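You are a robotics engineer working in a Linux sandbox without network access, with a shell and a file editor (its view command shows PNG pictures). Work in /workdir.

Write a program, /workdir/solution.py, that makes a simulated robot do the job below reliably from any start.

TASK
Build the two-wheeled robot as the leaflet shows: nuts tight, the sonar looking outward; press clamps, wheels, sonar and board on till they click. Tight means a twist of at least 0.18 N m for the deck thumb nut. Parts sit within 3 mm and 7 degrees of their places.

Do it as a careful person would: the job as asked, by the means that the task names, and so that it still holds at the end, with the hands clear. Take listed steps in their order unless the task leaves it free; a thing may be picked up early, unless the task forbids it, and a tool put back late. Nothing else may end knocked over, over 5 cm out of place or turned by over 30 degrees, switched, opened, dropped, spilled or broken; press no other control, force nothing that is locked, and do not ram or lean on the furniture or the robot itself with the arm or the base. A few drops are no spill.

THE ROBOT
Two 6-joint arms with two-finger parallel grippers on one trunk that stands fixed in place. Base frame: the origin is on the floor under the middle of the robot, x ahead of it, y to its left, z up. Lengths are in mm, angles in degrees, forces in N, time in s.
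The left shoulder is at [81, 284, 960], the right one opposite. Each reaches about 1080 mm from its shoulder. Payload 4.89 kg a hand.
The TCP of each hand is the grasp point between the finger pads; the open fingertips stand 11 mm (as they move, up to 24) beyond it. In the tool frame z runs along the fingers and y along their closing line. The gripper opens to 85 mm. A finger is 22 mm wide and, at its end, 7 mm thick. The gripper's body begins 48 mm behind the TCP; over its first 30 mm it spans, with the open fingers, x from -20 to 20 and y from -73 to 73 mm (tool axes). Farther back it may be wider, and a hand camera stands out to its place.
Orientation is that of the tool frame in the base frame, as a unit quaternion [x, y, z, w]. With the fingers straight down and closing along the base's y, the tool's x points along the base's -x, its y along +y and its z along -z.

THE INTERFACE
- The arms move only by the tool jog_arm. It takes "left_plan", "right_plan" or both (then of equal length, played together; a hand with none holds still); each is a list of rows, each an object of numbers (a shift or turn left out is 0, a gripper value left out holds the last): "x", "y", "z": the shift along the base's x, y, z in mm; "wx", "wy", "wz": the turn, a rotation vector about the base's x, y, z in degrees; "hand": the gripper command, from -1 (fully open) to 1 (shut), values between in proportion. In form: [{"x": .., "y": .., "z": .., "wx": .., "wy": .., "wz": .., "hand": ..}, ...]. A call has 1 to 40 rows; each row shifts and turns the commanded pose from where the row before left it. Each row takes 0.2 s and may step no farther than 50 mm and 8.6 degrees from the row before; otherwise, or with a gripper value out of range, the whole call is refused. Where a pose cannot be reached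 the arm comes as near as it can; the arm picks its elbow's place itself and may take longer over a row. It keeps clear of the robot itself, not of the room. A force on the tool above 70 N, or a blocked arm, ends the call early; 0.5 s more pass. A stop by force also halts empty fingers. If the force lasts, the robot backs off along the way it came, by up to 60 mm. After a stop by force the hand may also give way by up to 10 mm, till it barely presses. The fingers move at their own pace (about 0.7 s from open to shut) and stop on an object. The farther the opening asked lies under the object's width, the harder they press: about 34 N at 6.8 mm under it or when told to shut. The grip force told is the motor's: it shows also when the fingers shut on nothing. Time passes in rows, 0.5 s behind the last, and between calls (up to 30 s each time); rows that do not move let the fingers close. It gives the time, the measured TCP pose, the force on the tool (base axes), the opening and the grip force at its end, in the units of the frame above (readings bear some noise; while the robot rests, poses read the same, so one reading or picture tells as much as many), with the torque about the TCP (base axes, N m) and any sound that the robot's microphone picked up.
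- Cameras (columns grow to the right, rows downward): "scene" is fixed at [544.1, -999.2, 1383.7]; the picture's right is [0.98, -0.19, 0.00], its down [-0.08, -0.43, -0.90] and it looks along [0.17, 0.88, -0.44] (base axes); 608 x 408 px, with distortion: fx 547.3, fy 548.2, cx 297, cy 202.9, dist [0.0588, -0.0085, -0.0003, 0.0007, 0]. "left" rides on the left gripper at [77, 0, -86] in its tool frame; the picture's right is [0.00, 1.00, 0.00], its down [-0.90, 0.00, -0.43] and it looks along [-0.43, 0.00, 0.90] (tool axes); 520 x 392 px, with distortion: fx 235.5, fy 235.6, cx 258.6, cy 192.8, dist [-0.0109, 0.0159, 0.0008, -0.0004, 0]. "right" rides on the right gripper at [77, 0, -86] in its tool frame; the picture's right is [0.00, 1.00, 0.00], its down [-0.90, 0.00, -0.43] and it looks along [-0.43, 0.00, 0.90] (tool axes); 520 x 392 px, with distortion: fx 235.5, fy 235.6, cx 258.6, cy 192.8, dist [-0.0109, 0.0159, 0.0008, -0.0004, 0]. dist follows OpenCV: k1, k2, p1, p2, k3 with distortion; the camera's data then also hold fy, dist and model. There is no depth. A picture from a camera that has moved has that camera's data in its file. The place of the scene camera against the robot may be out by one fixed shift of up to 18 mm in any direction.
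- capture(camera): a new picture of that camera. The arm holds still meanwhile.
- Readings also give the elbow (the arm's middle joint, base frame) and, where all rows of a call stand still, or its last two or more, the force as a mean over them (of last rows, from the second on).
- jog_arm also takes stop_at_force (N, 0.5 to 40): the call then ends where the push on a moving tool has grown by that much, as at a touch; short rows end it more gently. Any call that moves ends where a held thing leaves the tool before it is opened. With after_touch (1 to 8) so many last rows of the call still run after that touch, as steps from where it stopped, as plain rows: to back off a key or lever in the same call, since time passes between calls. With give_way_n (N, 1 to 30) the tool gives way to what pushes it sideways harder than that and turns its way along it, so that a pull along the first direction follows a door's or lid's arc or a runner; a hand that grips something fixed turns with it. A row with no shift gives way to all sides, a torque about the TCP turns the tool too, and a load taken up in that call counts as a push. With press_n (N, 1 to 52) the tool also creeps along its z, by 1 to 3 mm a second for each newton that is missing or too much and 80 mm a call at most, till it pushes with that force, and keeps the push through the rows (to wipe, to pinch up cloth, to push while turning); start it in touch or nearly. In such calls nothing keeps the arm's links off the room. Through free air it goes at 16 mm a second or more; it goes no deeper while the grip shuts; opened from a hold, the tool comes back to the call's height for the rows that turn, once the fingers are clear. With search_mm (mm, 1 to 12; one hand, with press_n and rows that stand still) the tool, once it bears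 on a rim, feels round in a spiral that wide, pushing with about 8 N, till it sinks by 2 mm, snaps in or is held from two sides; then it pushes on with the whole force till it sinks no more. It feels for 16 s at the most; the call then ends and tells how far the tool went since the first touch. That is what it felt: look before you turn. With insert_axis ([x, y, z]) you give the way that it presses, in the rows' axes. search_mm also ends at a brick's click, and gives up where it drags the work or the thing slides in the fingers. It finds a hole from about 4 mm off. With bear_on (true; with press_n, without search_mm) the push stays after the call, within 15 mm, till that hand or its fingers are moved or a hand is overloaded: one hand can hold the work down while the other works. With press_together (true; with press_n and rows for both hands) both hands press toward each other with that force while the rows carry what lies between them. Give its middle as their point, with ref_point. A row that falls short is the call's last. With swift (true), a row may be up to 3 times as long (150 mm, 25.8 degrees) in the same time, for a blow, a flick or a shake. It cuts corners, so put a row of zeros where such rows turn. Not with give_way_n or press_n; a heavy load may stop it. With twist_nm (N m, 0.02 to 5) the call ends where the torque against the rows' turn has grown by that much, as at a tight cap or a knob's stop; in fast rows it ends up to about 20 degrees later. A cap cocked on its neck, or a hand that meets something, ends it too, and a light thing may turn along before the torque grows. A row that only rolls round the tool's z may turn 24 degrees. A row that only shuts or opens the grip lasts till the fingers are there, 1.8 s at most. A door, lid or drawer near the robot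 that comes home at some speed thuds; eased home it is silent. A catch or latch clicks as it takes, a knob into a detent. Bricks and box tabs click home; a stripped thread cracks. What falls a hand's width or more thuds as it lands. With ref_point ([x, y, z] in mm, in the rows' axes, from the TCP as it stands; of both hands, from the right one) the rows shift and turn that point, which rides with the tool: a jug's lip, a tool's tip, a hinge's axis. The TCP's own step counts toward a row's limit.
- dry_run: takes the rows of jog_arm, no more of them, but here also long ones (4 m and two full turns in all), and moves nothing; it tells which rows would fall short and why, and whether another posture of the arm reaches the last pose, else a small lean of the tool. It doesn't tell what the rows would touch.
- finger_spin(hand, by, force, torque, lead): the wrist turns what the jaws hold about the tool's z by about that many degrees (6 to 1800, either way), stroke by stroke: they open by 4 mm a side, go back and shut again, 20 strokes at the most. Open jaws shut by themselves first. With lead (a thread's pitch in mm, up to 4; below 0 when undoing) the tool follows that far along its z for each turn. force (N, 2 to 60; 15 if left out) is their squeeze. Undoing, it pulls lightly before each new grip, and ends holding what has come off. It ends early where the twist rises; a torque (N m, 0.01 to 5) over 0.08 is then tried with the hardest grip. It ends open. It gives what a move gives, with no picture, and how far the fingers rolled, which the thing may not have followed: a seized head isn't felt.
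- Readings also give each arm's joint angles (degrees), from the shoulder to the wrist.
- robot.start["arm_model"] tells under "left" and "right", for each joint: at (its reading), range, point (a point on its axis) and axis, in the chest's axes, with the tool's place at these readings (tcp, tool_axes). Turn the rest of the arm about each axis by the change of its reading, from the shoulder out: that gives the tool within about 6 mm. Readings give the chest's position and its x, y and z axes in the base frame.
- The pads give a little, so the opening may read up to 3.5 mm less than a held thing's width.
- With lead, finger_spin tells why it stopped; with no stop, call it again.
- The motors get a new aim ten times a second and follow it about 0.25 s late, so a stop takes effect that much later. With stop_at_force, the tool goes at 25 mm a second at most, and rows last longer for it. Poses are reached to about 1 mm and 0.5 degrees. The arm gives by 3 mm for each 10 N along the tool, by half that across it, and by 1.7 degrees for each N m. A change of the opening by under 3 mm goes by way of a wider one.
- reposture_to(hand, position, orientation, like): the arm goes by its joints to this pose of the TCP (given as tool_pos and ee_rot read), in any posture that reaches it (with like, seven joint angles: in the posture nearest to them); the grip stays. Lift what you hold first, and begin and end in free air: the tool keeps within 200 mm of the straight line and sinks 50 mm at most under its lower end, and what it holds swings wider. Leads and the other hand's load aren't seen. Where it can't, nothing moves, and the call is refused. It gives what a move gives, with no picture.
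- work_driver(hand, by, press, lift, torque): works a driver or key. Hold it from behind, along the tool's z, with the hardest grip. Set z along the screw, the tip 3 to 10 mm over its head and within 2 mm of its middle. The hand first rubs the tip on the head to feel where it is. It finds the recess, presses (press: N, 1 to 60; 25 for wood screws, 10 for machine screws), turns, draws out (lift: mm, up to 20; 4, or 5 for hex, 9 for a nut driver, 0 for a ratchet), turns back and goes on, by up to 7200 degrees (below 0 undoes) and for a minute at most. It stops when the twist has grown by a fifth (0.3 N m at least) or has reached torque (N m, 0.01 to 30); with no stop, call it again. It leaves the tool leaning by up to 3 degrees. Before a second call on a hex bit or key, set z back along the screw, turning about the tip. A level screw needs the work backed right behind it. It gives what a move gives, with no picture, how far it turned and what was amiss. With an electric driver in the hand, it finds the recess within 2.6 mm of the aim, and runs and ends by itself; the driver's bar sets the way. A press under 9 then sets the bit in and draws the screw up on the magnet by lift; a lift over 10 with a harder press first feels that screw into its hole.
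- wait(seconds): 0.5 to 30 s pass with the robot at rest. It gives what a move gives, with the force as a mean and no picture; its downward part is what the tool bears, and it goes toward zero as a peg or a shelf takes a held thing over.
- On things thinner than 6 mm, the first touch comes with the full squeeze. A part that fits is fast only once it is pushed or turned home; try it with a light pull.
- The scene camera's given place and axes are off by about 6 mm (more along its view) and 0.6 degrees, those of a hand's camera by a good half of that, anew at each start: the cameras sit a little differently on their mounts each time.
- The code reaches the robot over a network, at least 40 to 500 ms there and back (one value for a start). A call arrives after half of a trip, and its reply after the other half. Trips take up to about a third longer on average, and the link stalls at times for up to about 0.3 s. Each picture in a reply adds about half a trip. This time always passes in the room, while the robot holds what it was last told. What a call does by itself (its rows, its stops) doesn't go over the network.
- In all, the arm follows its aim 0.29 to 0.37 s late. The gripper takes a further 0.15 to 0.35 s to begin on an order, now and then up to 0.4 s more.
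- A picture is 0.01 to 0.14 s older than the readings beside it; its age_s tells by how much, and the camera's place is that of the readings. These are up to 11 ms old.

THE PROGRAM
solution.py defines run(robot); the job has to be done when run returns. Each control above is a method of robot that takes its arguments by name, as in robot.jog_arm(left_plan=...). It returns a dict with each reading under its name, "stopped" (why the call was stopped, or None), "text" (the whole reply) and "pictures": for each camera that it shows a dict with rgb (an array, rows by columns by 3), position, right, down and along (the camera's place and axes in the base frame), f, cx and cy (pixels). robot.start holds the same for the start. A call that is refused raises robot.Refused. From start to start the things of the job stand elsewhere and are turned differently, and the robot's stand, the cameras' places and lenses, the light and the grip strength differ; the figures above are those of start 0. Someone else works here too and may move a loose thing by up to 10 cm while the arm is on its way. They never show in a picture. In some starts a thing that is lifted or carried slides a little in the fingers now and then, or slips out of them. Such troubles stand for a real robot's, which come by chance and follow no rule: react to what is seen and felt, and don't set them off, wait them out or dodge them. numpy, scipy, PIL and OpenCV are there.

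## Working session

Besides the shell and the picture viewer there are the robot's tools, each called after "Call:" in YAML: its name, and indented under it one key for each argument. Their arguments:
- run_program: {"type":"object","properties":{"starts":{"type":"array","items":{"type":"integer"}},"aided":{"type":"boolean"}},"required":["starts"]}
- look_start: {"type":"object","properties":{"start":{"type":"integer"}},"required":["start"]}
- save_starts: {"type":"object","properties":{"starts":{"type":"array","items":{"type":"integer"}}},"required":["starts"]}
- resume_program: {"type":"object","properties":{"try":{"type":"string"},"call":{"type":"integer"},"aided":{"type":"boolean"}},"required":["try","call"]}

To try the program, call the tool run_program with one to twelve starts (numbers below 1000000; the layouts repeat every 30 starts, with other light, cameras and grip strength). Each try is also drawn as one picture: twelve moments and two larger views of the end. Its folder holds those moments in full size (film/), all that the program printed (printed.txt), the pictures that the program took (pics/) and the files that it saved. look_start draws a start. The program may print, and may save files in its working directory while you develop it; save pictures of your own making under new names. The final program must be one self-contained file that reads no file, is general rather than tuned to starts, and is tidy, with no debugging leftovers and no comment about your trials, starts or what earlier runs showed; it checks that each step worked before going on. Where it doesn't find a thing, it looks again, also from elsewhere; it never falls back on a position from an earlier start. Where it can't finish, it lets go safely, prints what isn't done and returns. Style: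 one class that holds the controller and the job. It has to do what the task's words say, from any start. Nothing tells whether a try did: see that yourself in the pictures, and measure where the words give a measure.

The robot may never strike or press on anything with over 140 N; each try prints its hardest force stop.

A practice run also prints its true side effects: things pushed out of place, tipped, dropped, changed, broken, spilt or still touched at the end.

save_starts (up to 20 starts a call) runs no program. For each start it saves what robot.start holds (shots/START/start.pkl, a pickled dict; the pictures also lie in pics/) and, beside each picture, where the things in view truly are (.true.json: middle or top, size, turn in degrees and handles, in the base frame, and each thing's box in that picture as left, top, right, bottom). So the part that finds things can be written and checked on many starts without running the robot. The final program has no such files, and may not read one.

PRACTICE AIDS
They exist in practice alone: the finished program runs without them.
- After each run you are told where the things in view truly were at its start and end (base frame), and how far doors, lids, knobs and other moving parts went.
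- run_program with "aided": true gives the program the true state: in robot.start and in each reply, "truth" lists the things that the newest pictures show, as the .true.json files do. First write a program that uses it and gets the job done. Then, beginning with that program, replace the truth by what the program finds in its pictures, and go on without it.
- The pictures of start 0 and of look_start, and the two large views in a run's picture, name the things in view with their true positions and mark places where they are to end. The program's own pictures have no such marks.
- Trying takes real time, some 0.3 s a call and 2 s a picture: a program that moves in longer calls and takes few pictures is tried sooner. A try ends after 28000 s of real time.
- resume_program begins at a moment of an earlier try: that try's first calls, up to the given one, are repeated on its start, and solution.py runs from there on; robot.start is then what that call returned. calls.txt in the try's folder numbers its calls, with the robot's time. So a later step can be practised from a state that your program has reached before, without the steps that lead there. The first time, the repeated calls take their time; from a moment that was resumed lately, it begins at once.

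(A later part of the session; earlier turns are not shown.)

```bash
cd /workdir && cat src/b_vis.py
```

```text
# ---------------------------------------------------------------- pictures

def make_view(picture, hand, tool, width):
    """A picture with its lens data; the camera's pose is filled in by the caller."""
    rgb = np.asarray(picture['rgb'], np.float32) / 255
    left, _, right = np.linalg.svd(np.c_[picture['right'], picture['down'], picture['along']])
    lens = np.array([[picture['f'], 0, picture['cx']], [0, picture.get('fy', picture['f']), picture['cy']], [0, 0, 1]])
    return Record(hand=hand, rgb=rgb, lab=cv2.GaussianBlur(cv2.cvtColor(rgb, cv2.COLOR_RGB2Lab), (0, 0), 0.6), lens=lens,
                  distortion=np.array(picture.get('dist', np.zeros(5)), float), told=pose(picture['position'], left @ right),
                  told_tool=tool, fingers=hand_model(round(width), False), other_hand=[], camera=None, tool=None, masks=None)


def project(view, points):
    q = (points - view.camera[:3, 3]) @ view.camera[:3, :3]
    x, y = np.clip(q[:, :2] / np.maximum(q[:, 2:], 1), -2, 2).T
    k1, k2, p1, p2, _ = view.distortion
    r = x * x + y * y
    gain = 1 + k1 * r + k2 * r * r
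    bent = np.c_[x * gain + 2 * p1 * x * y + p2 * (r + 2 * x * x), y * gain + p1 * (r + 2 * y * y) + 2 * p2 * x * y]
    return bent * view.lens.diagonal()[:2] + view.lens[:2, 2]


def in_sight(view, points, blockers=()):
    """Which points lie in the picture and are hidden neither by the hands nor by a blocker."""
    pixels, eye = project(view, points), view.camera[:3, 3]
    seen = ((pixels > 3) & (pixels < np.array(view.lab.shape[1::-1]) - 4)).all(1)
    way = points - eye
    for blocker in [body(view.fingers, view.tool), *view.other_hand, *blockers]:
        to = middle_of(blocker) - eye
        along = np.clip(way @ to / (way * way).sum(1), 0, 1)
        near = seen & (np.linalg.norm(along[:, None] * way - to, axis=1) < blocker.shape.radius)
        if near.any():
            back = inverse(blocker.T)
            seen[near] = ~hides(blocker.shape, moved(back, points[near]), moved(back, eye))
    return seen


def visible_edges(view, shape, T, blockers):
    """The model's edge points that show in the picture, and which of them lie on an outline."""
    sight = moved(inverse(T), view.camera[:3, 3]) - shape.points
    left, right = (sight * shape.left).sum(1) > 0, (sight * shape.right).sum(1) > 0
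    which = np.flatnonzero((left != right) | (shape.sharp & left & right))
    which = which[in_sight(view, moved(T, shape.points[which]), [body(shape, T), *blockers])]
    return which, (left != right)[which]


def match_edges(view, shape, T, which, reach):
    """Seeks the picture's edge across each model edge, within about the reach (pixels).

    Gives the points, the pixels per mm of their motion across the edge, the offsets found and the edges' strengths.
    """
    points = moved(T, shape.points[which])
    pixels = project(view, points)
    slopes = np.stack([project(view, points + 0.1 * axis) - pixels for axis in (EX, EY, EZ)], 2) / 0.1
    along = unit(np.einsum('nij,nj->ni', slopes, shape.tangents[which] @ T[:3, :3].T))
    across = along[:, ::-1] * (1, -1)
    offsets = np.arange(-np.ceil(2.5 * reach + 1), np.ceil(2.5 * reach + 1) + 0.1, 0.5)
    line = pixels[:, None] + offsets[:, None] * across[:, None]
    profile = sum(cv2.remap(view.lab, (line + k * along[:, None]).astype(np.float32), None, cv2.INTER_CUBIC,
                            borderMode=cv2.BORDER_REPLICATE) for k in (-1, 0, 1)) / 3
    change = np.linalg.norm(profile[:, 2:] - profile[:, :-2], axis=2)
    before, peak, after = change[:, :-2], change[:, 1:-1], change[:, 2:]
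    merit = peak * (peak > before) * (peak >= after) * np.exp(-0.5 * (offsets[2:-2] / reach) ** 2)
    best = np.arange(len(which)), merit.argmax(1)
    bend = np.minimum(before[best] - 2 * peak[best] + after[best], -1e-6)
    found = offsets[2:-2][best[1]] + np.clip(0.25 * (before[best] - after[best]) / bend, -0.5, 0.5)
    return points, np.einsum('ni,nij->nj', across, slopes), found, peak[best] * (merit[best] > 0)


def motion_rows(points, slopes, frame):
    """Pixels of edge motion for each mm and degree that the points shift and turn in a frame."""
    return np.c_[slopes @ frame[:3, :3], np.radians(np.cross(points - frame[:3, 3], slopes)) @ frame[:3, :3]]


def robust_step(rows, offsets, strengths, reach, values, spread):
    """The change of the values that best explains the offsets; the values are expected within the spread of zero."""
    step, prior = np.zeros(len(values)), 1 / np.asarray(spread, float) ** 2
    for _ in range(5):
        weights = np.minimum(strengths / 10, 1) ** 2 / (1 + ((offsets - rows @ step) / (0.4 * reach)) ** 2) / reach ** 2
        step = np.linalg.solve(rows.T @ (rows * weights[:, None]) + np.diag(prior), rows.T @ (weights * offsets) - prior * values)
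    return step


def fit(shape, T, views, spread, blockers=(), reaches=(3, 2, 1.5, 1, 1), axes=np.eye(3)):
    """Moves a model onto the edges in the views. The spread tells how free it is along and about the axes."""
    frame, values, start = pose(moved(T, shape.middle), axes), np.zeros(6), T
    for i, reach in enumerate(reaches):
        if i % 3 == 0:
            shown = [(view, visible_edges(view, shape, T, blockers)[0]) for view in views]
        found = [match_edges(view, shape, T, which, reach) for view, which in shown if len(which)]
        if not found:
            break
        points, slopes, offsets, strengths = map(np.concatenate, zip(*found))
        rows = motion_rows(points, slopes, frame @ pose(values[:3]))
        values = values + robust_step(rows, offsets, strengths, reach, values, spread)
        T = frame @ twist(values) @ inverse(frame) @ start
    return T


def aim(view, errors):
    """Sets a view's camera and tool, given its hand's errors: six of the camera's mount, three of the arm's readings."""
    to_table = pose(errors[6:] - TABLE_HEIGHT * EZ)
    view.camera, view.tool = to_table @ view.told @ twist(errors[:6]), to_table @ view.told_tool


def view_from(view, tool):
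    """The view, without its picture, that the same camera would have with the tool at another pose."""
    return Record(**{**vars(view), 'tool': tool, 'camera': tool @ inverse(view.tool) @ view.camera})


def calibrate(views, errors, things):
    """Finds both hands' errors (2 x 9) from pictures of things that stand flat on the table, and corrects the things' poses."""
    spread = np.r_[np.tile([3, 3, 5, 0.4, 0.4, 0.4, 0.5, 0.5, 1], 2), np.full(3 * len(things), 9)]
    for reach in (4, 4, 3, 3, 2, 2, 1.5, 1, 1):
        found = []
        for view, (i, thing) in itertools.product(views, enumerate(things)):
            side = HANDS.index(view.hand)
            aim(view, errors[side])
            which = visible_edges(view, thing.shape, thing.T, [])[0]
            if len(which):
                points, slopes, offsets, strengths = match_edges(view, thing.shape, thing.T, which, reach)
                rows = np.zeros((len(which), len(spread)))
                rows[:, 9 * side:9 * side + 9] = -np.c_[motion_rows(points, slopes, view.camera), slopes]
                rows[:, 18 + 3 * i:21 + 3 * i] = motion_rows(points, slopes, thing.T)[:, [0, 1, 5]]
                found.append((rows, offsets, strengths))
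        step = robust_step(*map(np.concatenate, zip(*found)), reach, np.r_[errors.ravel(), np.zeros(3 * len(things))], spread)
        errors = errors + step[:18].reshape(2, 9)
        for thing, (x, y, yaw) in zip(things, step[18:].reshape(-1, 3)):
            thing.T = thing.T @ shift(x, y) @ turn(EZ, yaw)
    for view in views:
        aim(view, errors[HANDS.index(view.hand)])
    return errors


# ---------------------------------------------------------------- finding things

def merit_of(found):
    return found.merit


def colour_masks(view):
    """Which pixels have each of the models' colours, judged against the table's wood, and which are free of the fingers."""
    if view.masks is None:
        rgb = cv2.GaussianBlur(view.rgb, (0, 0), 0.7)
        log = np.log(rgb + 0.04)
        red, blue, value = log[..., 0] - log[..., 1], log[..., 2] - log[..., 1], rgb.max(2)
        warmth, chroma, hue = red - blue, np.hypot(red, blue), np.degrees(np.arctan2(blue, red)) % 360
        wood = (warmth > 0.15) & (abs(red - 0.15) < 0.15) & (blue > -0.5) & (value > 0.35)
        wood_warmth, light = (np.median(warmth[wood]), np.median(value[wood])) if wood.mean() > 0.05 else (0.35, 0.8)
        pale = (warmth < 0.6 * wood_warmth) & (chroma < 0.25) & (value > 0.4 * light)
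        bright = rgb[..., 2] - cv2.medianBlur((rgb[..., 2] * 255).astype(np.uint8), 31) / 255 > 0.05
        yellow = (blue < -0.2 - 0.6 * wood_warmth) & (abs(hue - 283) < 22)
        covered = np.zeros(value.shape, np.uint8)
        for corners, _ in view.fingers.solids:
            cv2.fillConvexPoly(covered, cv2.convexHull(project(view, moved(view.tool, corners)).astype(np.int32)), 1)
        masks = {'red': (red > 0.5) & (abs(blue) < 0.5 * red), 'teal': (chroma > 0.25) & (abs(hue - 182) < 18),
                 'green': (chroma > 0.25) & (abs(hue - 222) < 22), 'blue': (chroma > 0.3) & (abs(hue - 130) < 30),
                 'yellow': yellow, 'brass': yellow | (bright & (value > 0.93)), 'black': value < 0.5 * light,
                 'grey': pale, 'paper': pale | ~wood, 'white': bright & (chroma < 0.25),
                 'free': cv2.dilate(covered, np.ones((9, 9), np.uint8)) == 0}
        view.masks = {name: mask.astype(np.float32) for name, mask in masks.items()}
    return view.masks


def colour_map(views, colour, height, area):
    """For each cell of a level plane, the share of the views that see the colour there."""
    x, y = np.meshgrid(np.arange(*area[0], CELL), np.arange(*area[1], CELL), indexing='ij')
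    cells = np.stack([x, y, np.full(x.shape, height)], 2)
    votes, voters = 0, 0
    for view in views:
        pixels = project(view, cells.reshape(-1, 3)).reshape(*x.shape, 2).astype(np.float32)
        masks = colour_masks(view)
        voters = voters + cv2.remap(masks['free'], pixels, None, cv2.INTER_LINEAR)
        votes = votes + cv2.remap(masks['free'] * masks[colour], pixels, None, cv2.INTER_LINEAR)
    return cells, (votes / np.maximum(voters, min(len(views), 2))).astype(np.float32)


def best_matches(cells, shares, outline, yaws, count):
    """The poses in a colour map where the outline is best filled, with little of the colour around it."""
    half = int(np.linalg.norm(outline, axis=1).max() / CELL) + 7
    replies = []
    for yaw in yaws:
        inside = np.zeros((2 * half + 1,) * 2, np.uint8)
        corners = (outline @ turn(EZ, yaw)[:2, :2].T)[:, ::-1] / CELL + half
        cv2.fillConvexPoly(inside, cv2.convexHull((corners * 16).astype(np.int32)), 1, shift=4)
        around = cv2.dilate(inside, np.ones((11, 11), np.uint8)) - inside
        replies.append(cv2.filter2D(shares, -1, inside / inside.sum() - 0.6 * around / around.sum(), borderType=cv2.BORDER_REPLICATE))
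    best, which, found = np.max(replies, 0), np.argmax(replies, 0), []
    while len(found) < count and best.max() > 0.15:
        i, j = np.unravel_index(best.argmax(), best.shape)
        found.append(shift(*cells[i, j, :2]) @ turn(EZ, yaws[which[i, j]]))
        cv2.circle(best, (int(j), int(i)), half - 3, 0, -1)
    return found


def edge_agreement(shape, T, view, blockers):
    """From 0 to 1: how well the model's edges show in a view; and how many of its edge points are in sight."""
    which, outline = visible_edges(view, shape, T, blockers)
    if len(which) < 5:
        return 0, 0
    _, _, offsets, strengths = match_edges(view, shape, T, which, 1)
    return np.average(np.minimum(strengths / 7, 1) * np.exp(-(offsets / 1.2) ** 2), weights=0.5 + outline), len(which)


def colour_hits(shape, T, view, blockers):
    """For spots of the model that are in sight: whether the view shows their colour."""
    spots, normals = moved(T, shape.spots), shape.normals @ T[:3, :3].T
    lit = (shape.colours != 'white') | (normals[:, 2] > 0.5)
    shown = np.flatnonzero(lit & (((view.camera[:3, 3] - spots) * normals).sum(1) > 0))
    shown = shown[::1 + len(shown) // 150]
    shown = shown[in_sight(view, spots[shown], [body(shape, T), *blockers])]
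    masks, pixels = colour_masks(view), project(view, spots[shown]).round().astype(int)
    return [masks[name][row, column] for name, (column, row) in zip(shape.colours[shown], pixels)]


def agreement(shape, T, views, blockers=()):
    """From 0 to 1: how well the model's edges and colours show in the views."""
    merit, weight = 0.0, 10.0
    for view in views:
        edges, count = edge_agreement(shape, T, view, blockers)
        hits = colour_hits(shape, T, view, blockers)
        merit += count * edges * min(1, 0.4 + np.mean(hits) if hits else 0.7)
        weight += count
    return merit / weight


def best_views(views, point, blockers, count):
    """The views that show a point best: near to it, and free of the fingers all round it."""
    around = point + np.array([[0, 0, 0], [15, 0, 0], [-15, 0, 0], [0, 15, 0], [0, -15, 0]])
    merits = [in_sight(view, around, blockers).mean() ** 2 / np.linalg.norm(view.camera[:3, 3] - point) for view in views]
    return [views[i] for i in np.argsort(merits)[::-1][:count] if merits[i] > 0]


def top_spots(shape, colour, T):
    return moved(T, shape.spots[(shape.colours == colour) & (shape.normals @ T[2, :3] > 0.5)])


def free_map(views, colour, height, area, others):
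    """A colour map without the places that other things explain."""
    cells, shares = colour_map(views, colour, height, area)
    for other in others:
        near = np.linalg.norm(cells - middle_of(other), axis=2) < other.shape.radius + 8
        large = other.shape.radius > 200
        if near.any() and (large or colour in other.shape.colours):
            shares[near] *= outside_by(other.shape, moved(inverse(other.T), cells[near] * (1, 1, not large))) > 5
    return cells, shares


def sinking(shape, T, others):
    """How deep a model sinks into the table or into one of the others."""
    depths = [-lowest(shape, T)]
    for other in others:
        relative = inverse(other.T) @ T
        depths += [-outside_by(other.shape, moved(relative, shape.probes)).min(), -outside_by(shape, moved(inverse(relative), other.shape.probes)).min()]
    return max(depths)


def close_fit(shape, T, views, others):
    T = fit(shape, T, views, (3, 3, 3, 5, 5, 8), others, (4, 3, 2, 1.5, 1, 1))
    return Record(T=T, merit=agreement(shape, T, views, others))


def polish(shape, found, views, others):
    """Tries a doubtful fit again, tilted and raised, for as long as that does better."""
    nudges = [turn(axis, angle) for axis in (EX, EY, EZ) for angle in (-12, 12)] + [shift(z=-6), shift(z=6)]
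    while found.merit < CONVINCING:
        middle = pose(moved(found.T, shape.middle))
        best = max((close_fit(shape, middle @ nudge @ inverse(middle) @ found.T, views, others) for nudge in nudges), key=merit_of)
        if best.merit < found.merit + 0.02:
            break
        found = best
    return found


def candidates(kind, rest, views, area, others):
    """Fits of a kind of thing that lies about as in its rest, the likeliest places first, each with its best views."""
    shape, top = kind.shape, top_spots(kind.shape, kind.colour, rest)
    period = 360 // sum((rest @ like @ inverse(rest))[2, 2] > 0.99 for like in kind.likes)
    cells, shares = free_map(views, kind.colour, np.median(top[:, 2]), area, others)
    for place in best_matches(cells, shares, top[:, :2] - top[:, :2].mean(0), range(0, min(period, 180), 15), 7):
        near = best_views(views, moved(place, top.mean(0) * EZ), others, 4)
        starts = [place @ turn(EZ, yaw) @ shift(*-top[:, :2].mean(0)) @ rest for yaw in range(0, period, 180 if shape.radius > 50 else 30)]
        rough = [fit(shape, T, near[:3], (5, 5, 3, 3, 3, 12), others, (4, 3, 2)) for T in starts]
        rough.sort(key=lambda T: -agreement(shape, T, near, others))
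        yield max((close_fit(shape, T, near, others) for T in rough[:2]), key=merit_of), near


def search(kind, views, area, others, heights=(2,)):
    """The fit of a kind of thing within an area that the views bear out best, or None."""
    def is_possible(found):
        return found.merit > kind.believable and sinking(kind.shape, found.T, others) < kind.leeway

    doubtful = []
    for height, rest in itertools.product(heights, kind.rests):
        for found, near in candidates(kind, shift(z=height) @ rest, views, area, others):
            if found.merit > CONVINCING and is_possible(found):
                return found
            doubtful.append((found, near))
    doubtful.sort(key=lambda pair: -pair[0].merit)
    fits = [polish(kind.shape, found, near, others) for found, near in doubtful[:3]] + [found for found, _ in doubtful]
    return max(filter(is_possible, fits), key=merit_of, default=None)


def levelled(kind, found, views, others):
    """The fit laid flat in its nearest rest, if the views bear that out as well."""
    up = max(((rest @ like)[2, :3] for rest in kind.rests for like in kind.likes), key=lambda up: up @ found.T[2, :3])
    middle = pose(moved(found.T, kind.shape.middle))
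    T = middle @ swing(found.T[:3, :3] @ up, EZ) @ inverse(middle) @ found.T
    T = fit(kind.shape, T, views, (2, 2, 2, 1e-3, 1e-3, 4), others, (1.5, 1, 1))
    flat = Record(T=T, merit=agreement(kind.shape, T, views, others))
    return flat if flat.merit > found.merit - 0.025 else found


def yellow_side_found(shape, T, views, others):
    """Of a wheel's pose and its reverse, which have the same edges, the one whose colours show."""
    return max((T @ half for half in HALF), key=lambda T: np.mean([0, *itertools.chain(*(colour_hits(shape, T, view, others) for view in views))]))


def slid_fit(part, pads, views, others):
    """The pose of a held part, which may have slid or turned between the pads."""
    def merit(T):
        edges = [edge_agreement(part.shape, T, view, others)[0] + 0.05 for view in views]
        return np.sqrt(np.prod(edges)) - 0.005 * np.linalg.norm(rotation_vector(inverse(part.T) @ T))

    slides = [shift(x, 0, z) @ turn(EY, angle) for x in (-3, 0, 3) for z in (-4, 0, 5) for angle in (-12, 0, 12)]
    fits = [fit(part.shape, pads @ slide @ inverse(pads) @ part.T, views, (2, 0.3, 3, 1, 6, 1), others, axes=pads[:3, :3]) for slide in slides]
    best = max(fits, key=merit)
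    return best if merit(best) > merit(part.T) + 0.08 else part.T


def flat_fit(shape, T, views, others=(), reaches=(5, 4, 3, 2, 2, 1.5, 1, 1)):
    """Fits a thing that stands flat on the table."""
    T = fit(shape, shift(*T[:2, 3]) @ turn(EZ, heading(T)), views, (9, 9, 1e-3, 1e-3, 1e-3, 6), others, reaches)
    return Record(shape=shape, T=T, merit=agreement(shape, T, views, others))


def find_trays(views, area):
    """The left and the right tray: the best pair that lies side by side."""
    places = best_matches(*colour_map(views, 'grey', TRAY_FLOOR, area), rectangle(125, 110, 1), range(-15, 16, 5), 5)
    left, right = ([flat_fit(MODELS[f'{hand} tray'], T, views) for T in places] for hand in HANDS)
    pairs = [(a, b) for a in left for b in right if a.T[1, 3] - b.T[1, 3] > 300 and abs(a.T[0, 3] - b.T[0, 3]) < 130]
    return max(pairs, key=lambda pair: pair[0].merit + pair[1].merit, default=None)


def find_leaflet(views, middle):
    """The leaflet, which stands behind the middle of the trays."""
    cells, shares = colour_map(views, 'paper', 2, ((middle[0] + 126, middle[0] + 340), both(420, middle[1])))
    shares[0] = 0
    places = best_matches(cells, shares, box((0, 60), both(215), [0])[:, :2], range(-12, 13, 3), 3)
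    fits = [flat_fit(MODELS['leaflet'], T @ shift(x, y), views) for T in places for x in (-10, 4) for y in (-10, 10)]
    return max(fits, key=merit_of, default=None)
```

```bash
cd /workdir && cat src/c_plan.py
```

```text
# ---------------------------------------------------------------- reach and clearance

def arm_layout(hand, place, along):
    """For places of the TCP and directions of the fingers: the axis of the wrist's middle joint,
    the end of the forearm, and how far that is from the shoulder."""
    shoulder = np.array([60, 420 * SIDES[hand], 220])
    wrist = place - 242 * along - shoulder
    radius = np.maximum(np.hypot(wrist[..., 0], wrist[..., 1]), 135)
    bearing = np.arctan2(wrist[..., 1], wrist[..., 0]) + SIDES[hand] * np.arcsin(134 / radius)
    normal = np.stack([-np.sin(bearing), np.cos(bearing), 0 * bearing], -1)
    axis = unit(np.cross(along, normal))
    forearm = wrist - 100 * axis + 134 * SIDES[hand] * normal
    return axis, shoulder + forearm, np.linalg.norm(forearm, axis=-1)


def roll_of(hand, T):
    """The angle of the wrist's last joint."""
    axis = arm_layout(hand, T[..., :3, 3], T[..., :3, 2])[0]
    return np.degrees(np.arctan2((axis * T[..., :3, 1]).sum(-1) * -1, (axis * T[..., :3, 0]).sum(-1) * -1))


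def tool_at(hand, place, along, roll):
    x = moved(turn(along, -roll), -arm_layout(hand, place, along)[0])
    return pose(place, np.c_[x, np.cross(along, x), along])


def effort(hand, T):
    """How awkward tool poses are for an arm; infinite where it does not reach them."""
    stretch, roll = arm_layout(hand, T[..., :3, 3], T[..., :3, 2])[2], abs(roll_of(hand, T))
    lean = np.degrees(np.arccos(np.clip(-T[..., 2, 2], -1, 1)))
    reached = (stretch > 240) & (stretch < 803) & (roll < 160) & (lean < 53) & (T[..., 1, 3] * SIDES[hand] > -280)
    return np.where(reached, lean / 20 + np.maximum(stretch - 770, 0) / 40 + stretch / 1000 + (roll / 200) ** 2, np.inf)


def apart(shape, T, things, enough):
    """The least distance from a model to the things, or what is enough if it is more."""
    least, back = enough, inverse(T)
    if things:
        distances = outside_by(shape, moved(back, np.array([middle_of(thing) for thing in things])))
        for thing, far in zip(things, distances):
            if least > 0 and far < thing.shape.radius + least:
                least = min(least, outside_by(shape, moved(back @ thing.T, thing.shape.probes)).min(),
                            outside_by(thing.shape, moved(inverse(thing.T) @ T, shape.probes)).min())
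    return least


def gap(shape, T, things, enough):
    """The same, with the table as one of the things."""
    return apart(shape, T, things, min(enough, lowest(shape, T)))


def arm_gap(hand, T, things):
    """The least distance from the wrist's joints to the table and the things."""
    axis, forearm, _ = arm_layout(hand, T[:3, 3], T[:3, 2])
    joints = np.array([forearm, T[:3, 3] - 242 * T[:3, 2] - 100 * axis])
    return min([joints[:, 2].min()] + [outside_by(thing.shape, moved(inverse(thing.T), joints)).min() for thing in things]) - 65


def best_stance(hand, tools, efforts, width, things, spares, bound=np.inf):
    """The cheapest of the tool poses at which the fingers can close on a width, and open by one of the spares."""
    best = None
    for i in np.argsort(efforts):
        T = tools[i]
        if efforts[i] >= bound:
            break
        if gap(hand_model(round(width + 3.5), True), T, things, 2) < 1.1 or arm_gap(hand, T, things) < 10:
            continue
        for rank, spare in enumerate(spares):
            fingers = hand_model(round(width + spare), True)
            cost = efforts[i] + 0.5 * rank + 0.6 * (4 - gap(fingers, shift(z=3) @ T, things, 4))
            if cost < bound and gap(fingers, T, things, 2) >= 1.1:
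                best, bound = Record(T=T, like=i, opening=width + spare, cost=cost), cost
    return best


def goal_at(T, hands=HANDS, reserved=()):
    """A pose for a thing, with the hands that may bring it there and the room that they must leave free."""
    return Record(T=T, hands=hands, reserved=reserved)


def plan_move(thing, goal, others):
    """The best hand and grip to take a thing from where it is to a goal, or None."""
    kind, options, best, bound = thing.kind, [], None, np.inf
    at_start, at_goal = [thing, *others], [body(kind.shape, goal.T), *goal.reserved, *others]
    for hand in goal.hands:
        picks, puts = thing.T @ kind.tools, goal.T @ kind.tools
        for grip, *stances in zip(kind.grips, picks, effort(hand, picks), puts, effort(hand, puts)):
            options.append((grip.cost + stances[1].min() + stances[3].min(), hand, grip, *stances))
    for least, hand, grip, picks, pick_efforts, puts, put_efforts in sorted(options, key=lambda option: option[0]):
        if least >= bound:
            break
        pick = best_stance(hand, picks, pick_efforts, grip.width, at_start, (16, 11, 7), bound - least + pick_efforts.min())
        put = pick and best_stance(hand, puts, put_efforts, grip.width, at_goal, (10, 6), bound - grip.cost - pick.cost)
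        if put:
            bound = grip.cost + pick.cost + put.cost
            best = Record(hand=hand, grip=grip, pick=pick, put=put, cost=bound)
    return best


def leaning(bearing, lean):
    """The direction of fingers that lean from the vertical and point toward a bearing."""
    return moved(turn(EZ, bearing) @ turn(EY, -lean), -EZ)


def watching_poses(view, thing, eye, blockers):
    """Tool poses from which the view's hand sees a thing well, and from another side than an eye does; the best first."""
    point, hand, rated = middle_of(thing), view.hand, []
    probes = moved(thing.T, thing.shape.probes[::1 + len(thing.shape.probes) // 25])
    for bearing, far, height, lean, roll in itertools.product(range(0, 181, 30), (65, 100, 135), (15, 50), (20, 45), range(-140, 141, 70)):
        bearing *= -SIDES[hand]
        T = tool_at(hand, point - far * leaning(bearing, 90) + height * EZ, leaning(bearing, lean), roll)
        if np.isfinite(effort(hand, T)):
            trial = view_from(view, T)
            ray = point - trial.camera[:3, 3]
            spread = np.linalg.norm(np.cross(unit(ray), unit(point - eye)))
            rated.append((in_sight(trial, probes, blockers).mean() * spread / np.linalg.norm(ray), T))
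    return [T for merit, T in sorted(rated, key=lambda pair: -pair[0]) if merit > 0.001]


def pressing_poses(hand, points):
    """Tool poses at which an edge of the shut fingertips rests on one of the points, the wrist on its own side; the handiest first."""
    fingers, tools = hand_model(0, False), []
    for point, bearing, lean, roll in itertools.product(points, range(0, 181, 30), (10, 20, 30, 40, 50), turns(EZ, 4)):
        T = turn(EZ, -SIDES[hand] * bearing) @ turn(EY, 180 - lean) @ roll
        corners = moved(T, fingers.corners)
        tools.append(pose(point - corners[corners[:, 2] < corners[:, 2].min() + 0.1].mean(0)) @ T)
    efforts = effort(hand, np.array(tools))
    return [tools[i] for i in np.argsort(efforts) if np.isfinite(efforts[i])]


def backed_off(T):
    return shift(z=10) @ T @ shift(z=-25)


def free_spots(thing, middle, others):
    """Places on the table or in a tray with room all round for a thing, the handiest first."""
    room = model([(prism(circle(thing.shape.radius + 16), TRAY_FLOOR + 1.5, 60), None)], step=6)
    places = [middle + (x, y, 0) for x in range(-160, 101, 20) for y in range(-420, 421, 20)]
    places.sort(key=lambda place: np.linalg.norm(place - middle_of(thing)) + 1.2 * np.linalg.norm(place - (660, middle[1], 0)))
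    taken = []
    for place in places:
        if (place[0] - thing.shape.radius > middle[0] - 190 and all(np.linalg.norm(place - other) > 35 for other in taken)
                and gap(room, pose(place), others, 1) > 0):
            taken.append(place)
            in_tray = any(outside_by(other.shape, moved(inverse(other.T), place[None] + EZ))[0] < 0 for other in others)
            yield pose(place + EZ * TRAY_FLOOR * in_tray)


def plan_stopover(thing, goal, spots, others):
    """A pose at a free spot, and the move there, from which a thing can go on to its goal, if it has one."""
    kind, found = thing.kind, []
    for spot, rest, yaw in ((spot, rest, yaw) for spot in spots for rest in kind.rests[:1] + kind.rests[1:] * (not found) for yaw in turns(EZ, 8)):
        T = spot @ yaw @ shift(*-moved(rest, kind.shape.middle)[:2]) @ rest
        plan = plan_move(thing, goal_at(T), others)
        onward = plan and (plan_move(Record(kind=kind, shape=kind.shape, T=T), goal, others) if goal else plan)
        if onward:
            found.append((plan.cost + onward.cost, T, plan))
        if len(found) == 6:
            break
    return min(found, key=lambda option: option[0])[1:] if found else (None, None)
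```

```bash
cd /workdir && sed -n 1,330p src/d_job.py
```

```text
# ---------------------------------------------------------------- the job

def step_of(name, seat, rim, caught, clicks=False, way=-EZ):
    """A part's seat on the chassis and the way in. It may first touch a rim that far before the seat,
    and it has entered once it is less than caught from it."""
    return Record(kind=KINDS[name], seat=seat, rim=rim, caught=caught, clicks=clicks, way=way, part=None, done=False)


def leaflet_steps():
    return [step_of('battery', shift(-35, 0, 22), 4, 2),
            *[step_of('motor', side @ shift(0, 32, 26), 8, 2.5) for side in HALF],
            *[step_of('clamp', side @ shift(0, 26, 26.3), 24, 4, True) for side in HALF],
            *[step_of('wheel', side @ shift(0, 58, 26.4), 10.5, 4, True, moved(side, -EY)) for side in HALF],
            step_of('sonar', shift(68.2, 0, 36), 9.5, 7.5, True),
            *[step_of('pillar', shift(x, 0, 28), 48, 3) for x in STUDS],
            step_of('deck', shift(-14, 0, 44), 16, 3),
            *[step_of('nut', shift(x, 0, 62), 5, 1.5) for x in STUDS],
            step_of('board', shift(-14, 0, 48.5), 7.5, 4.5, True)]


RETRY_OFFSETS = [(0, 0), (0, 0), (0, 0.9), (0, -0.9), (0.9, 0), (-0.9, 0), (1, 1), (-1, -1), (1, -1), (-1, 1), (0, 2), (0, -2), (2, 0), (-2, 0)]
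TRAVEL_HEIGHT = 64
TIGHT = 0.25


class Setback(Exception):
    """Something did not go as planned; the step may be tried again."""


def other_hand(hand):
    return HANDS[1 - HANDS.index(hand)]


def nearer_hand(point):
    return 'left' if point[1] > 0 else 'right'


class Builder:
    """Controls both arms and does the job."""

    def __init__(self, robot):
        self.robot, self.readings = robot, dict(robot.start)
        self.errors = np.zeros((2, 9))
        self.aims = {hand: self.tool(hand) for hand in HANDS}
        self.steps = leaflet_steps()
        self.fixtures, self.parts, self.last_views = [], [], {}
        self.middle = self.work_place = self.chassis = self.load = self.holder = None
        self.clicked, self.attempt = False, 0

    # ------------------------------------------------------------ what is known

    def told_tool(self, hand):
        return pose(self.readings[f'{hand}_tool_pos'], Rotation.from_quat(self.readings[f'{hand}_ee_rot']).as_matrix())

    def tool(self, hand):
        return pose(self.errors[HANDS.index(hand), 6:] - TABLE_HEIGHT * EZ) @ self.told_tool(hand)

    def width(self, hand):
        return self.readings[f'{hand}_width']

    def hand_body(self, hand):
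        return body(hand_model(round(self.width(hand)), True), self.tool(hand))

    def others(self, *left_out):
        return self.fixtures + [part for part in self.parts if all(part is not thing for thing in left_out)]

    def loose_parts(self):
        return [part for part in self.parts if part.seat is None and part is not self.chassis]

    def zone(self, T=None):
        return body(MODELS['work zone'], self.chassis.T if T is None else T)

    def set_chassis(self, T):
        self.chassis.T = T
        for part in self.parts:
            if part.seat is not None:
                part.T = T @ part.seat

    # ------------------------------------------------------------ moving

    def call(self, control, **arguments):
        """Calls a control, takes in its readings and checks that what is carried is still held."""
        try:
            reply = getattr(self.robot, control)(**arguments)
        except self.robot.Refused as refusal:
            raise Setback(f'{control} was refused: {refusal}')
        self.readings.update(reply)
        self.clicked |= 'snap' in str(reply.get('heard'))
        if reply.get('stopped') or control == 'finger_spin':
            self.aims = {hand: self.tool(hand) if f'{hand}_plan' in arguments or arguments.get('hand') == hand else self.aims[hand] for hand in HANDS}
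        if self.load:
            load = self.load
            load.part.T = self.tool(load.hand) @ load.hold
            if self.width(load.hand) < max(load.width - 6, load.width / 3):
                self.load = None
                self.aims[load.hand] = self.tool(load.hand)
                load.part.T = shift(*load.part.T[:2, 3]) @ load.part.kind.rests[0]
                raise Setback(f'the {load.part.kind.name} slipped out of the fingers')
        return reply

    def jog(self, hand, path, stride=48.0, **options):
        """Moves a tool through poses; tells whether it was stopped on the way."""
        rows, last = [], self.aims[hand]
        for T in path:
            change = np.r_[T[:3, 3] - last[:3, 3], rotation_vector(T @ inverse(last))]
            count = int(max(np.linalg.norm(change[:3]) / stride, np.linalg.norm(change[3:]) / 8.3)) + 1
            rows += [dict(zip(('x', 'y', 'z', 'wx', 'wy', 'wz'), (change / count).tolist()))] * count
            last = T
        for i in range(0, len(rows), 38):
            if self.call('jog_arm', **{f'{hand}_plan': rows[i:i + 38] + [{}, {}]}, **options)['stopped']:
                return True
        error = inverse(last) @ self.tool(hand)
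        share = 1 if np.linalg.norm(error[:3, 3]) > 8 else 0.3
        self.aims[hand] = last @ twist(share * np.r_[error[:3, 3], rotation_vector(error)])
        return False

    def move(self, hand, *path):
        """Moves through free air and checks that the tool arrives."""
        for poses in (path, path[-1:], path[-1:]):
            if self.jog(hand, poses):
                raise Setback(f'the {hand} arm was stopped: {self.readings["stopped"]}')
            if distance(self.tool(hand), path[-1]) < 1.5:
                return
        if distance(self.tool(hand), path[-1]) > 4:
            raise Setback(f'the {hand} arm fell short')

    def feel(self, hand, goal, stride, force=3):
        """Moves slowly toward a pose, till a light touch; tells how far the tool stays short of it."""
        way = unit(goal[:3, 3] - self.aims[hand][:3, 3])
        self.jog(hand, [goal], stride, stop_at_force=force)
        return (goal[:3, 3] - self.tool(hand)[:3, 3]) @ way

    def set_opening(self, hand, width):
        if abs(self.width(hand) - width) > 1.5:
            self.call('jog_arm', **{f'{hand}_plan': [{'hand': float(np.clip(1 - width / 42.5, -1, 1))}]})

    def reshape(self, hand, width):
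        """Opens or shuts the empty fingers, after rising as far as they need for it."""
        shapes = [hand_model(round(between), False) for between in np.linspace(self.width(hand), width, 4)]
        if abs(self.width(hand) - width) > 1.5:
            for height in range(0, 150, 15):
                if all(gap(shape, shift(z=height) @ self.aims[hand], self.others(), 6) >= 6 for shape in shapes):
                    break
            if height:
                self.rise(hand, height)
            self.set_opening(hand, width)

    def route(self, hand, goal, height):
        """Poses from the tool's aim to a goal, along which the hand and its load keep above a height."""
        start = self.aims[hand]
        ends = np.array([np.r_[T[:3, 3], T[:3, 2], roll_of(hand, T)] for T in (start, goal)])
        count = int(max(distance(start, goal) / 40, (angle_between(start[:3, 2], goal[:3, 2]) + abs(ends[1, 6] - ends[0, 6])) / 8)) + 2
        poses = [tool_at(hand, mix[:3], unit(mix[3:6]), mix[6]) for mix in np.linspace(*ends, count)]
        return [shift(z=max(0, height - min(lowest(moving.shape, moving.T) for moving in self.moving(hand, T)))) @ T for T in poses]

    def moving(self, hand, T):
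        """A hand and its load, if the tool were at a pose."""
        carried = [body(self.load.part.shape, T @ self.load.hold)] if self.load and self.load.hand == hand else []
        return [body(hand_model(round(self.width(hand)), True), T), *carried]

    def is_clear(self, hand, T, margin):
        things = self.others(self.load and self.load.hand == hand and self.load.part) + [self.hand_body(other_hand(hand))]
        return arm_gap(hand, T, things) > margin and all(gap(moving.shape, moving.T, things, margin) >= margin for moving in self.moving(hand, T))

    def travel(self, hand, goal):
        """Takes a tool up, over everything, and down to a goal. The other hand makes room if it is idle."""
        other = other_hand(hand)
        if not (self.holder == other or self.load and self.load.hand == other):
            self.park(other)
        self.fly(hand, goal)

    def free_path(self, hand, goal):
        """The lowest route to a goal that is clear of everything, or None."""
        for margin, height in itertools.product((15, 4), range(TRAVEL_HEIGHT, 220, 22)):
            path = self.route(hand, goal, height)
            if all(self.is_clear(hand, T, margin) for T in path):
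                return [*path, goal]

    def fly(self, hand, goal):
        path = self.free_path(hand, goal)
        if not path:
            raise Setback(f'the {hand} hand has no free way')
        self.move(hand, *path)

    def park(self, hand):
        home = tool_at(hand, np.array([440, 400 * SIDES[hand], 200.0]), -EZ, 0)
        if distance(self.tool(hand), home) > 10:
            self.fly(hand, home)

    def rise(self, hand, height):
        self.move(hand, shift(z=height) @ self.aims[hand])

    # ------------------------------------------------------------ looking

    def look(self, hand):
        view = make_view(self.call('capture', camera=hand)['pictures'][hand], hand, self.told_tool(hand), self.width(hand))
        view.other_hand = [self.hand_body(other_hand(hand))]
        aim(view, self.errors[HANDS.index(hand)])
        self.last_views[hand] = view
        return view

    def look_at(self, hand, point, roll, far, leans=(0, 15, 30, 45)):
        """A picture with the fingers pointing at a point from about that far; they lean outward if they must."""
        outward = unit(point * (1, 1, 0) - (60, 420 * SIDES[hand], 0))
        for further, lean, turned in itertools.product((0, 40, 90), np.radians(leans), (roll, roll / 3)):
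            along = outward * np.sin(lean) - EZ * np.cos(lean)
            T = tool_at(hand, point - along * (far + further), along, turned)
            things = self.others()
            if np.isfinite(effort(hand, T)) and gap(hand_model(85, True), T, things, 20) >= 20 and arm_gap(hand, T, things) > 20:
                self.reshape(hand, 85)
                self.travel(hand, T)
                return [self.look(hand)]
        return []

    def scan(self, xs, ys, roll, far):
        """Pictures from above a grid of places."""
        points = [np.array([x, y, 0.0]) for i, y in enumerate(ys) for x in xs[::(-1) ** i]]
        return [view for point in points for view in self.look_at(nearer_hand(point), point, roll, far)]

    def scan_bench(self, roll):
        return self.scan(self.middle[0] + np.array([-120, 30, 180]), self.middle[1] + np.array([350, 115, -115, -350]), roll, 150)

    def bench_area(self):
        return (self.middle[0] - 220, self.middle[0] + 300), both(520, self.middle[1])

    def add_parts(self, kinds, views):
        """Adds the parts of these kinds that are still missing; tells whether all are there now."""
        for kind in kinds:
            for _ in range(kind.count - sum(part.kind is kind for part in self.parts)):
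                found = search(kind, views, self.bench_area(), self.others())
                if found:
                    self.parts.append(Record(kind=kind, shape=kind.shape, T=found.T, seat=None))
        return all(sum(part.kind is kind for part in self.parts) == kind.count for kind in kinds)

    def set_fixtures(self, views):
        trays = find_trays(views, ((400, 1100), (-640, 600)))
        if not trays:
            raise Setback('the trays are not to be seen')
        self.middle = (trays[0].T[:3, 3] + trays[1].T[:3, 3]) / 2
        self.fixtures = [*trays, body(MODELS['next place'], pose(trays[0].T[:3, 3])), *filter(None, [find_leaflet(views, self.middle)])]

    def survey(self):
        """Finds the trays, the leaflet and all the parts, and calibrates the cameras on the chassis."""
        self.parts, self.fixtures, self.chassis = [], [], None
        views = self.scan([570, 770], [130, -130], 30 * self.attempt, 200)
        self.set_fixtures(views)
        views += self.scan_bench(0)
        self.set_fixtures(views)
        if not (self.add_parts([KINDS['chassis']], views) or self.add_parts([KINDS['chassis']], self.scan_bench(60))):
            raise Setback('the chassis is not to be seen')
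        self.chassis = self.parts[0]
        self.calibrate_cameras()
        for view in views:
            aim(view, self.errors[HANDS.index(view.hand)])
        for fixture in self.fixtures[:2]:
            fixture.T = flat_fit(fixture.shape, fixture.T, views).T
        for roll in (60, -60):
            if self.add_parts(KINDS.values(), views):
                return
            views += self.scan_bench(roll)
        self.add_parts(KINDS.values(), views)

    def calibrate_cameras(self):
        for _ in range(3):
            point = middle_of(self.chassis)
            views = [view for hand in HANDS[::-1] for roll, leans in ((-85, (0, 15, 30)), (0, (35, 20)), (85, (0, 15, 30)))
                     for view in self.look_at(hand, point, roll, 90, leans)]
            found = flat_fit(self.chassis.shape, self.chassis.T, views)
            errors = calibrate(views, self.errors, [found])
            if min(agreement(found.shape, found.T, [view]) for view in views) > BELIEVABLE:
                self.errors, self.chassis.T = errors, found.T
                self.aims = {hand: self.tool(hand) for hand in HANDS}
                return
            self.inspect(self.chassis, nearer_hand(point))
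        raise Setback('the cameras do not agree on the chassis')

    def refine(self, part, views):
        """Fits a loose part to the views; tells whether the newest of them shows it there."""
        if part is self.chassis:
            return self.follow_chassis(views)
        others = self.others(part)
        found = close_fit(part.shape, part.T, views, others)
        found = levelled(part.kind, polish(part.shape, found, views, others) if found.merit > 0.3 else found, views, others)
        if agreement(part.shape, found.T, views[:2], others) < BELIEVABLE or edge_agreement(part.shape, found.T, views[-1], others)[0] < 0.35:
            return False
        part.T = yellow_side_found(part.shape, found.T, views, others) if part.kind.name == 'wheel' else found.T
        return True

    def follow_chassis(self, views):
        """Fits the chassis, with what is on it, to the views; tells whether they show it there."""
        others = self.others(self.chassis)
        found = flat_fit(self.chassis.shape, self.chassis.T, views, others)
        if min(found.merit, agreement(found.shape, found.T, views[-1:], others) + 0.05) < BELIEVABLE:
            return False
        self.set_chassis(found.T)
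        return True

    def inspect(self, part, hand):
        """Looks closely at a part from two sides. If it has gone, looks for it around there, then on the whole bench."""
        for attempt in range(4):
            point = middle_of(part)
            views = self.look_at(hand, point, -50, 85) + self.look_at(hand, point, 50, 85)
            if views and self.refine(part, views):
                return views
            others = [thing for thing in self.others(part) if part is not self.chassis or getattr(thing, 'seat', None) is None]
            area = both(150, point[0]), both(150, point[1])
            found = attempt == 0 and search(part.kind, views, area, others)
            found = found or search(part.kind, views + self.scan(both(50, point[0]), both(60, point[1]), 30 * attempt, 150), area, others, (2, 14, 30, 50))
            found = found or search(part.kind, self.scan_bench(30 * attempt), self.bench_area(), others)
            if found:
                part.T = found.T
                self.set_chassis(self.chassis.T)
                hand = nearer_hand(middle_of(part))
        raise Setback(f'the {part.kind.name} is not to be seen')

    def refine_hold(self, views):
        """Fits the carried part to both hands' pictures, in case it has slid in the fingers."""
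        load, tool = self.load, self.tool(self.load.hand)
        load.part.T = slid_fit(load.part, tool @ shift(z=tip_length(load.width) - 5), views, self.others(load.part))
        load.hold = inverse(tool) @ load.part.T

    def watch(self, hand, busy):
        """Brings a hand's camera to where it sees the carried part from the side."""
        part, carrier, things = self.load.part, self.load.hand, self.others() + busy
        eye = view_from(self.last_views[carrier], self.tool(carrier)).camera[:3, 3]
        view = view_from(self.last_views[hand], self.tool(hand))
        view.fingers, view.other_hand = hand_model(85, False), [self.hand_body(carrier)]
        self.reshape(hand, 85)
```

```bash
cd /workdir && sed -n 330,610p src/d_job.py
```

```text
        self.reshape(hand, 85)
        for T in watching_poses(view, part, eye, self.others(part)):
            path = gap(hand_model(85, True), T, things, 18) >= 18 and arm_gap(hand, T, things) > 25 and self.free_path(hand, T)
            if path:
                return self.move(hand, *path)
        raise Setback('the other hand finds no place to look from')

    # ------------------------------------------------------------ picking and placing

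    def close_on(self, hand, T, width):
        """Lowers the open fingers to a pose and shuts them; checks that they hold something that wide."""
        self.move(hand, shift(z=18) @ T)
        if self.feel(hand, T, 3) > 2.5:
            self.rise(hand, 30)
            raise Setback('the fingers met something on their way down')
        opening = self.width(hand)
        self.set_opening(hand, -5)
        if not max(width - 4.5, width / 3) < self.width(hand) < width + 2.5:
            self.let_go(hand, opening)
            raise Setback('the fingers did not close on the part')

    def let_go(self, hand, opening):
        self.load = None if self.load and self.load.hand == hand else self.load
        self.set_opening(hand, opening)
        self.rise(hand, 35)

    def pick(self, part, plan, views):
        """Grips a part as planned; tells whether it was still there."""
        hand, grip = plan.hand, plan.grip
        self.reshape(hand, plan.pick.opening)
        self.travel(hand, shift(z=35) @ plan.pick.T)
        before = part.T
        if not self.refine(part, views + [self.look(hand)]) or distance(part.T, before) > 2.5 or np.linalg.norm(rotation_vector(inverse(before) @ part.T)) > 30:
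            return False
        part.T = part.T @ part.kind.likes[plan.pick.like]
        self.close_on(hand, part.T @ grip.T, grip.width)
        hold = inverse(grip.T)
        hold[[0, 2], 3] = (inverse(self.tool(hand)) @ part.T)[[0, 2], 3]
        hold = hold @ inverse(part.kind.likes[plan.put.like])
        self.load = Record(hand=hand, part=part, hold=hold, width=grip.width, opening=plan.put.opening, origin=self.tool(hand) @ hold)
        self.jog(hand, [shift(z=25) @ self.aims[hand]], 10)
        return True

    def tool_for(self, target):
        """Where the tool must be for its load to be at a target."""
        return target @ inverse(self.load.hold)

    def put_down(self, target):
        load = self.load
        self.travel(load.hand, shift(z=16) @ self.tool_for(target))
        self.feel(load.hand, shift(z=-4) @ self.tool_for(target), 2.5)
        self.let_go(load.hand, load.opening)

    def fetch(self, part, goal=None):
        """Picks a part up with a grip that suits its goal, by way of a free spot if need be.
        With no goal, it is only moved to a free spot."""
        for _ in range(7):
            plan = goal and plan_move(part, goal, self.others(part))
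            views = self.inspect(part, plan.hand if plan else nearer_hand(middle_of(part)))
            others, spot = self.others(part), None
            plan = goal and plan_move(part, goal, others)
            if not plan:
                spots = itertools.islice(free_spots(part, self.middle, others + [self.zone(), self.zone(self.work_place)]), 12)
                spot, plan = plan_stopover(part, goal, list(spots), others)
            if not plan:
                raise Setback(f'the {part.kind.name} cannot be gripped')
            if self.pick(part, plan, views):
                if spot is not None:
                    self.put_down(spot)
                if spot is None or not goal:
                    return
        raise Setback(f'the {part.kind.name} could not be picked up')

    # ------------------------------------------------------------ building

    def in_the_way(self, T):
        return [part for part in self.loose_parts() if gap(part.shape, shift(z=3) @ part.T, [self.zone(T)], 1) <= 0]

    def choose_work_place(self):
        """A pose for the chassis between the trays, its front toward the robot, in good reach and with few parts in the way."""
        def cost(T):
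            cramped = gap(MODELS['work zone'], shift(z=4) @ T, self.fixtures, 1) <= 0 or T[0, 3] - self.middle[0] > 15 or abs(heading(T)) < 160
            return (len(self.in_the_way(T)) + 0.8 * (T is not self.chassis.T) + 10 * cramped + max(0, T[0, 3] - 700) / 45
                    + max(0, 600 - T[0, 3]) / 80 + abs(T[1, 3] - self.middle[1]) / 100)
        places = [pose(self.middle + (x, y, 0)) @ turn(EZ, 180) for x in range(-115, 11, 12) for y in (-12, 0, 12)]
        return min([self.chassis.T, *places], key=cost)

    def prepare(self):
        """Puts the chassis where both hands can work on it, with no loose part close by."""
        self.work_place = self.choose_work_place()
        for part in self.in_the_way(self.work_place):
            self.fetch(part)
        if distance(self.chassis.T, self.work_place) > 12 or abs(heading(inverse(self.chassis.T) @ self.work_place)) > 10:
            self.fetch(self.chassis, goal_at(self.work_place))
            self.put_down(self.work_place)
            self.inspect(self.chassis, nearer_hand(self.middle))

    def steady(self, hand, base, points, busy):
        """Holds the chassis down with the shut fingertips, at one of its points on a base part,
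        clear of the poses that the other hand will take."""
        fingers, things, before = hand_model(0, True), self.others(), self.chassis.T
        self.reshape(hand, 0)
        stances = [T for T in pressing_poses(hand, moved(before, np.array(points, float))) if arm_gap(hand, T, things + busy) > 20
                   and gap(fingers, T, self.others(base), 3) >= 3 and gap(fingers, shift(z=7) @ T, things, 4) >= 4]
        for room, T in itertools.product((30, 18, 8), stances):
            if all(apart(fingers, near, busy, room) >= room for near in (T, backed_off(T))) and self.free_path(hand, backed_off(T)):
                break
        else:
            raise Setback('the chassis cannot be held')
        self.fly(hand, backed_off(T))
        if not self.follow_chassis([self.look(hand)]):
            raise Setback('the chassis has moved')
        T, self.holder = self.chassis.T @ inverse(before) @ T, hand
        self.move(hand, shift(z=7) @ T)
        if abs(self.feel(hand, shift(z=-4) @ T, 2) - 4) > 3:
            raise Setback('the fingers did not find the chassis')
        self.call('jog_arm', **{f'{hand}_plan': [{}] * 8}, press_n=20, bear_on=True, insert_axis=[0, 0, -1])

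    def stop_steadying(self):
        if self.holder:
            hand, self.holder = self.holder, None
            self.aims[hand] = self.tool(hand)
            self.jog(hand, [shift(z=10) @ self.aims[hand], shift(z=10) @ backed_off(self.aims[hand])], 8)
            self.aims[hand] = self.tool(hand)

    def press(self, hand, way):
        """Pushes harder step by step, till the part clicks."""
        for _ in range(14):
            if self.clicked or -way @ self.readings[f'{hand}_ft_force'] > 22:
                break
            self.jog(hand, [pose(way) @ self.aims[hand]])
        return self.clicked

    def insert(self, step):
        """Brings the carried part before its seat, lines it up by the camera and pushes it home."""
        hand, helper = self.load.hand, other_hand(self.load.hand)
        sideways = np.array([EX, np.cross(EX, step.way)])

        def before_seat(ahead, offset=(0, 0)):
            return self.tool_for(self.chassis.T @ pose(offset @ sideways - ahead * step.way) @ step.seat)

        def line_up():
            views = [self.look(hand), self.look(helper)]
            if not self.holder:
                self.refine_hold(views)
            if not self.follow_chassis(views):
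                raise Setback('the chassis has moved')

        self.travel(hand, shift(z=8) @ before_seat(step.rim + 8))
        busy = [body(hand_model(round(self.load.opening), True), T) for T in (before_seat(0), shift(z=35) @ before_seat(0), self.tool(hand))]
        self.watch(helper, busy)
        if step.kind.name == 'wheel':
            line_up()
            self.steady(helper, self.steps[0].part, [(-35, -8 * np.sign(step.seat[1, 3]), 32)], busy)
        self.clicked = False
        for offset in RETRY_OFFSETS:
            line_up()
            self.move(hand, before_seat(step.rim + 3.5, offset))
            short = self.feel(hand, before_seat(-2, offset), 1.5 + step.rim / 20, 6 if self.holder else 3) - 2
            if self.clicked or short < step.caught and (not step.clicks or self.press(hand, self.chassis.T[:3, :3] @ step.way)):
                return
            self.jog(hand, [before_seat(step.rim + 3.5, offset)], 6)
        raise Setback(f'the {step.kind.name} does not go in')

    def is_seated(self, part, hand):
        """Tells by the cameras whether a part lies in its seat."""
        views = [self.look(hand), self.look(other_hand(hand))]
        for roll in (-60, 60, None):
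            if self.follow_chassis(views):
                others = self.others(part)
                T = fit(part.shape, part.T, views, (1, 1, 1, 2, 2, 2), others)
                error = inverse(part.T) @ T
                if (agreement(part.shape, T, views, others) > BELIEVABLE and np.linalg.norm(error[:3, 3]) < 2.2
                        and np.linalg.norm(rotation_vector(error)) < 5):
                    return True
            if roll is not None:
                views += self.look_at(hand, middle_of(part), roll, 95)
        return False

    def choose_part(self, step, target):
        """The loose part that suits a step best; the bench is searched again if none is known."""
        if not any(part.kind is step.kind for part in self.loose_parts()):
            self.add_parts([step.kind], self.scan_bench(25 * self.attempt - 50))
        choice = [part for part in self.loose_parts() if part.kind is step.kind]
        if not choice:
            raise Setback(f'no {step.kind.name} was found')
        twins = [other for other in self.steps if other.kind is step.kind and other.part is None and other is not step]
        return min(choice, key=lambda part: distance(part.T, target) - sum(distance(part.T, self.chassis.T @ twin.seat) for twin in twins))

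    def mount(self, step):
        goal = goal_at(self.chassis.T @ step.seat)
        if step.kind.name == 'wheel':
            room = self.chassis.T @ shift(y=0 if step.seat[1, 3] > 0 else 90)
            goal = goal_at(goal.T, [nearer_hand(goal.T[:3, 3] - self.chassis.T[:3, 3])], [body(MODELS['holder room'], room)])
        part = self.choose_part(step, goal.T)
        self.fetch(part, goal)
        hand = self.load.hand
        self.insert(step)
        self.let_go(hand, self.load.opening)
        self.stop_steadying()
        part.seat = step.seat
        self.set_chassis(self.chassis.T)
        if not (step.clicks or self.is_seated(part, hand)):
            part.seat = None
            raise Setback(f'the {part.kind.name} does not lie in its seat')
        step.part = part

    def tighten(self, nut):
        """Spins a nut down its stud till it is tight, while the other hand holds the chassis."""
        def over_nut(hand, roll=0):
            return tool_at(hand, nut.T[:3, 3] + EZ * (tip_length(25.6) - 1.5), -EZ, roll)

        hand = min(HANDS, key=lambda hand: effort(hand, over_nut(hand)))
        corners = [(x, 39 * side, 12) for x in ((-66, -60) if nut.seat[0, 3] > 0 else (45, 55)) for side in (-1, 1)]
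        strokes = [body(hand_model(40, True), shift(z=-6) @ over_nut(hand, roll)) for roll in range(-125, 126, 25)]
        self.park(hand)
        self.steady(other_hand(hand), self.chassis, corners, strokes)
        self.reshape(hand, 60)
        self.travel(hand, shift(z=30) @ over_nut(hand))
        if not self.follow_chassis([self.look(hand)]):
            raise Setback('the chassis has moved')
        self.set_opening(hand, 38)
        self.close_on(hand, over_nut(hand), 25.6)
        for _ in range(4):
            reason = self.call('finger_spin', hand=hand, by=1200, lead=1, torque=TIGHT)['stopped'] or ''
            if reason:
                break
            self.move(hand, tool_at(hand, self.tool(hand)[:3, 3], -EZ, 0))
        self.let_go(hand, 40)
        self.stop_steadying()
        twists = [float(number) for number in re.findall(r'([\d.]+) N m', reason)] + [TIGHT] * ('torque asked' in reason)
        if max(twists, default=0) < 0.2:
            raise Setback('the nut is not tight')
        nut.seat = shift(*nut.seat[:2, 3], 56)
        self.set_chassis(self.chassis.T)
        if not self.is_seated(nut, hand):
            raise Setback('the nut is not down on the deck')

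    def do_step(self, step):
        if step.part is None:
            self.mount(step)
        if step.kind.name == 'nut':
            self.tighten(step.part)
        step.done = True

    def free_hands(self):
        """Puts what is carried back where it lay, and lets go of the chassis."""
        if self.load:
            self.put_down(self.load.origin)
        self.stop_steadying()

    def persist(self, action, *arguments):
        """Does something, and after a setback puts things in order and does it again."""
        for self.attempt in range(6):
            try:
                self.free_hands()
                if self.attempt and self.chassis:
                    self.inspect(self.chassis, nearer_hand(middle_of(self.chassis)))
                return action(*arguments)
            except Setback as setback:
                print(f'Setback: {setback}.')
        raise Setback('too many setbacks')

    def build(self):
        try:
            self.persist(self.survey)
            self.persist(self.prepare)
            for step in self.steps:
                self.persist(self.do_step, step)
        except Setback:
            print('Not done:', ', '.join(step.kind.name for step in self.steps if not step.done))
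        for hand in HANDS:
            self.park(hand)


def run(robot):
    Builder(robot).build()
```

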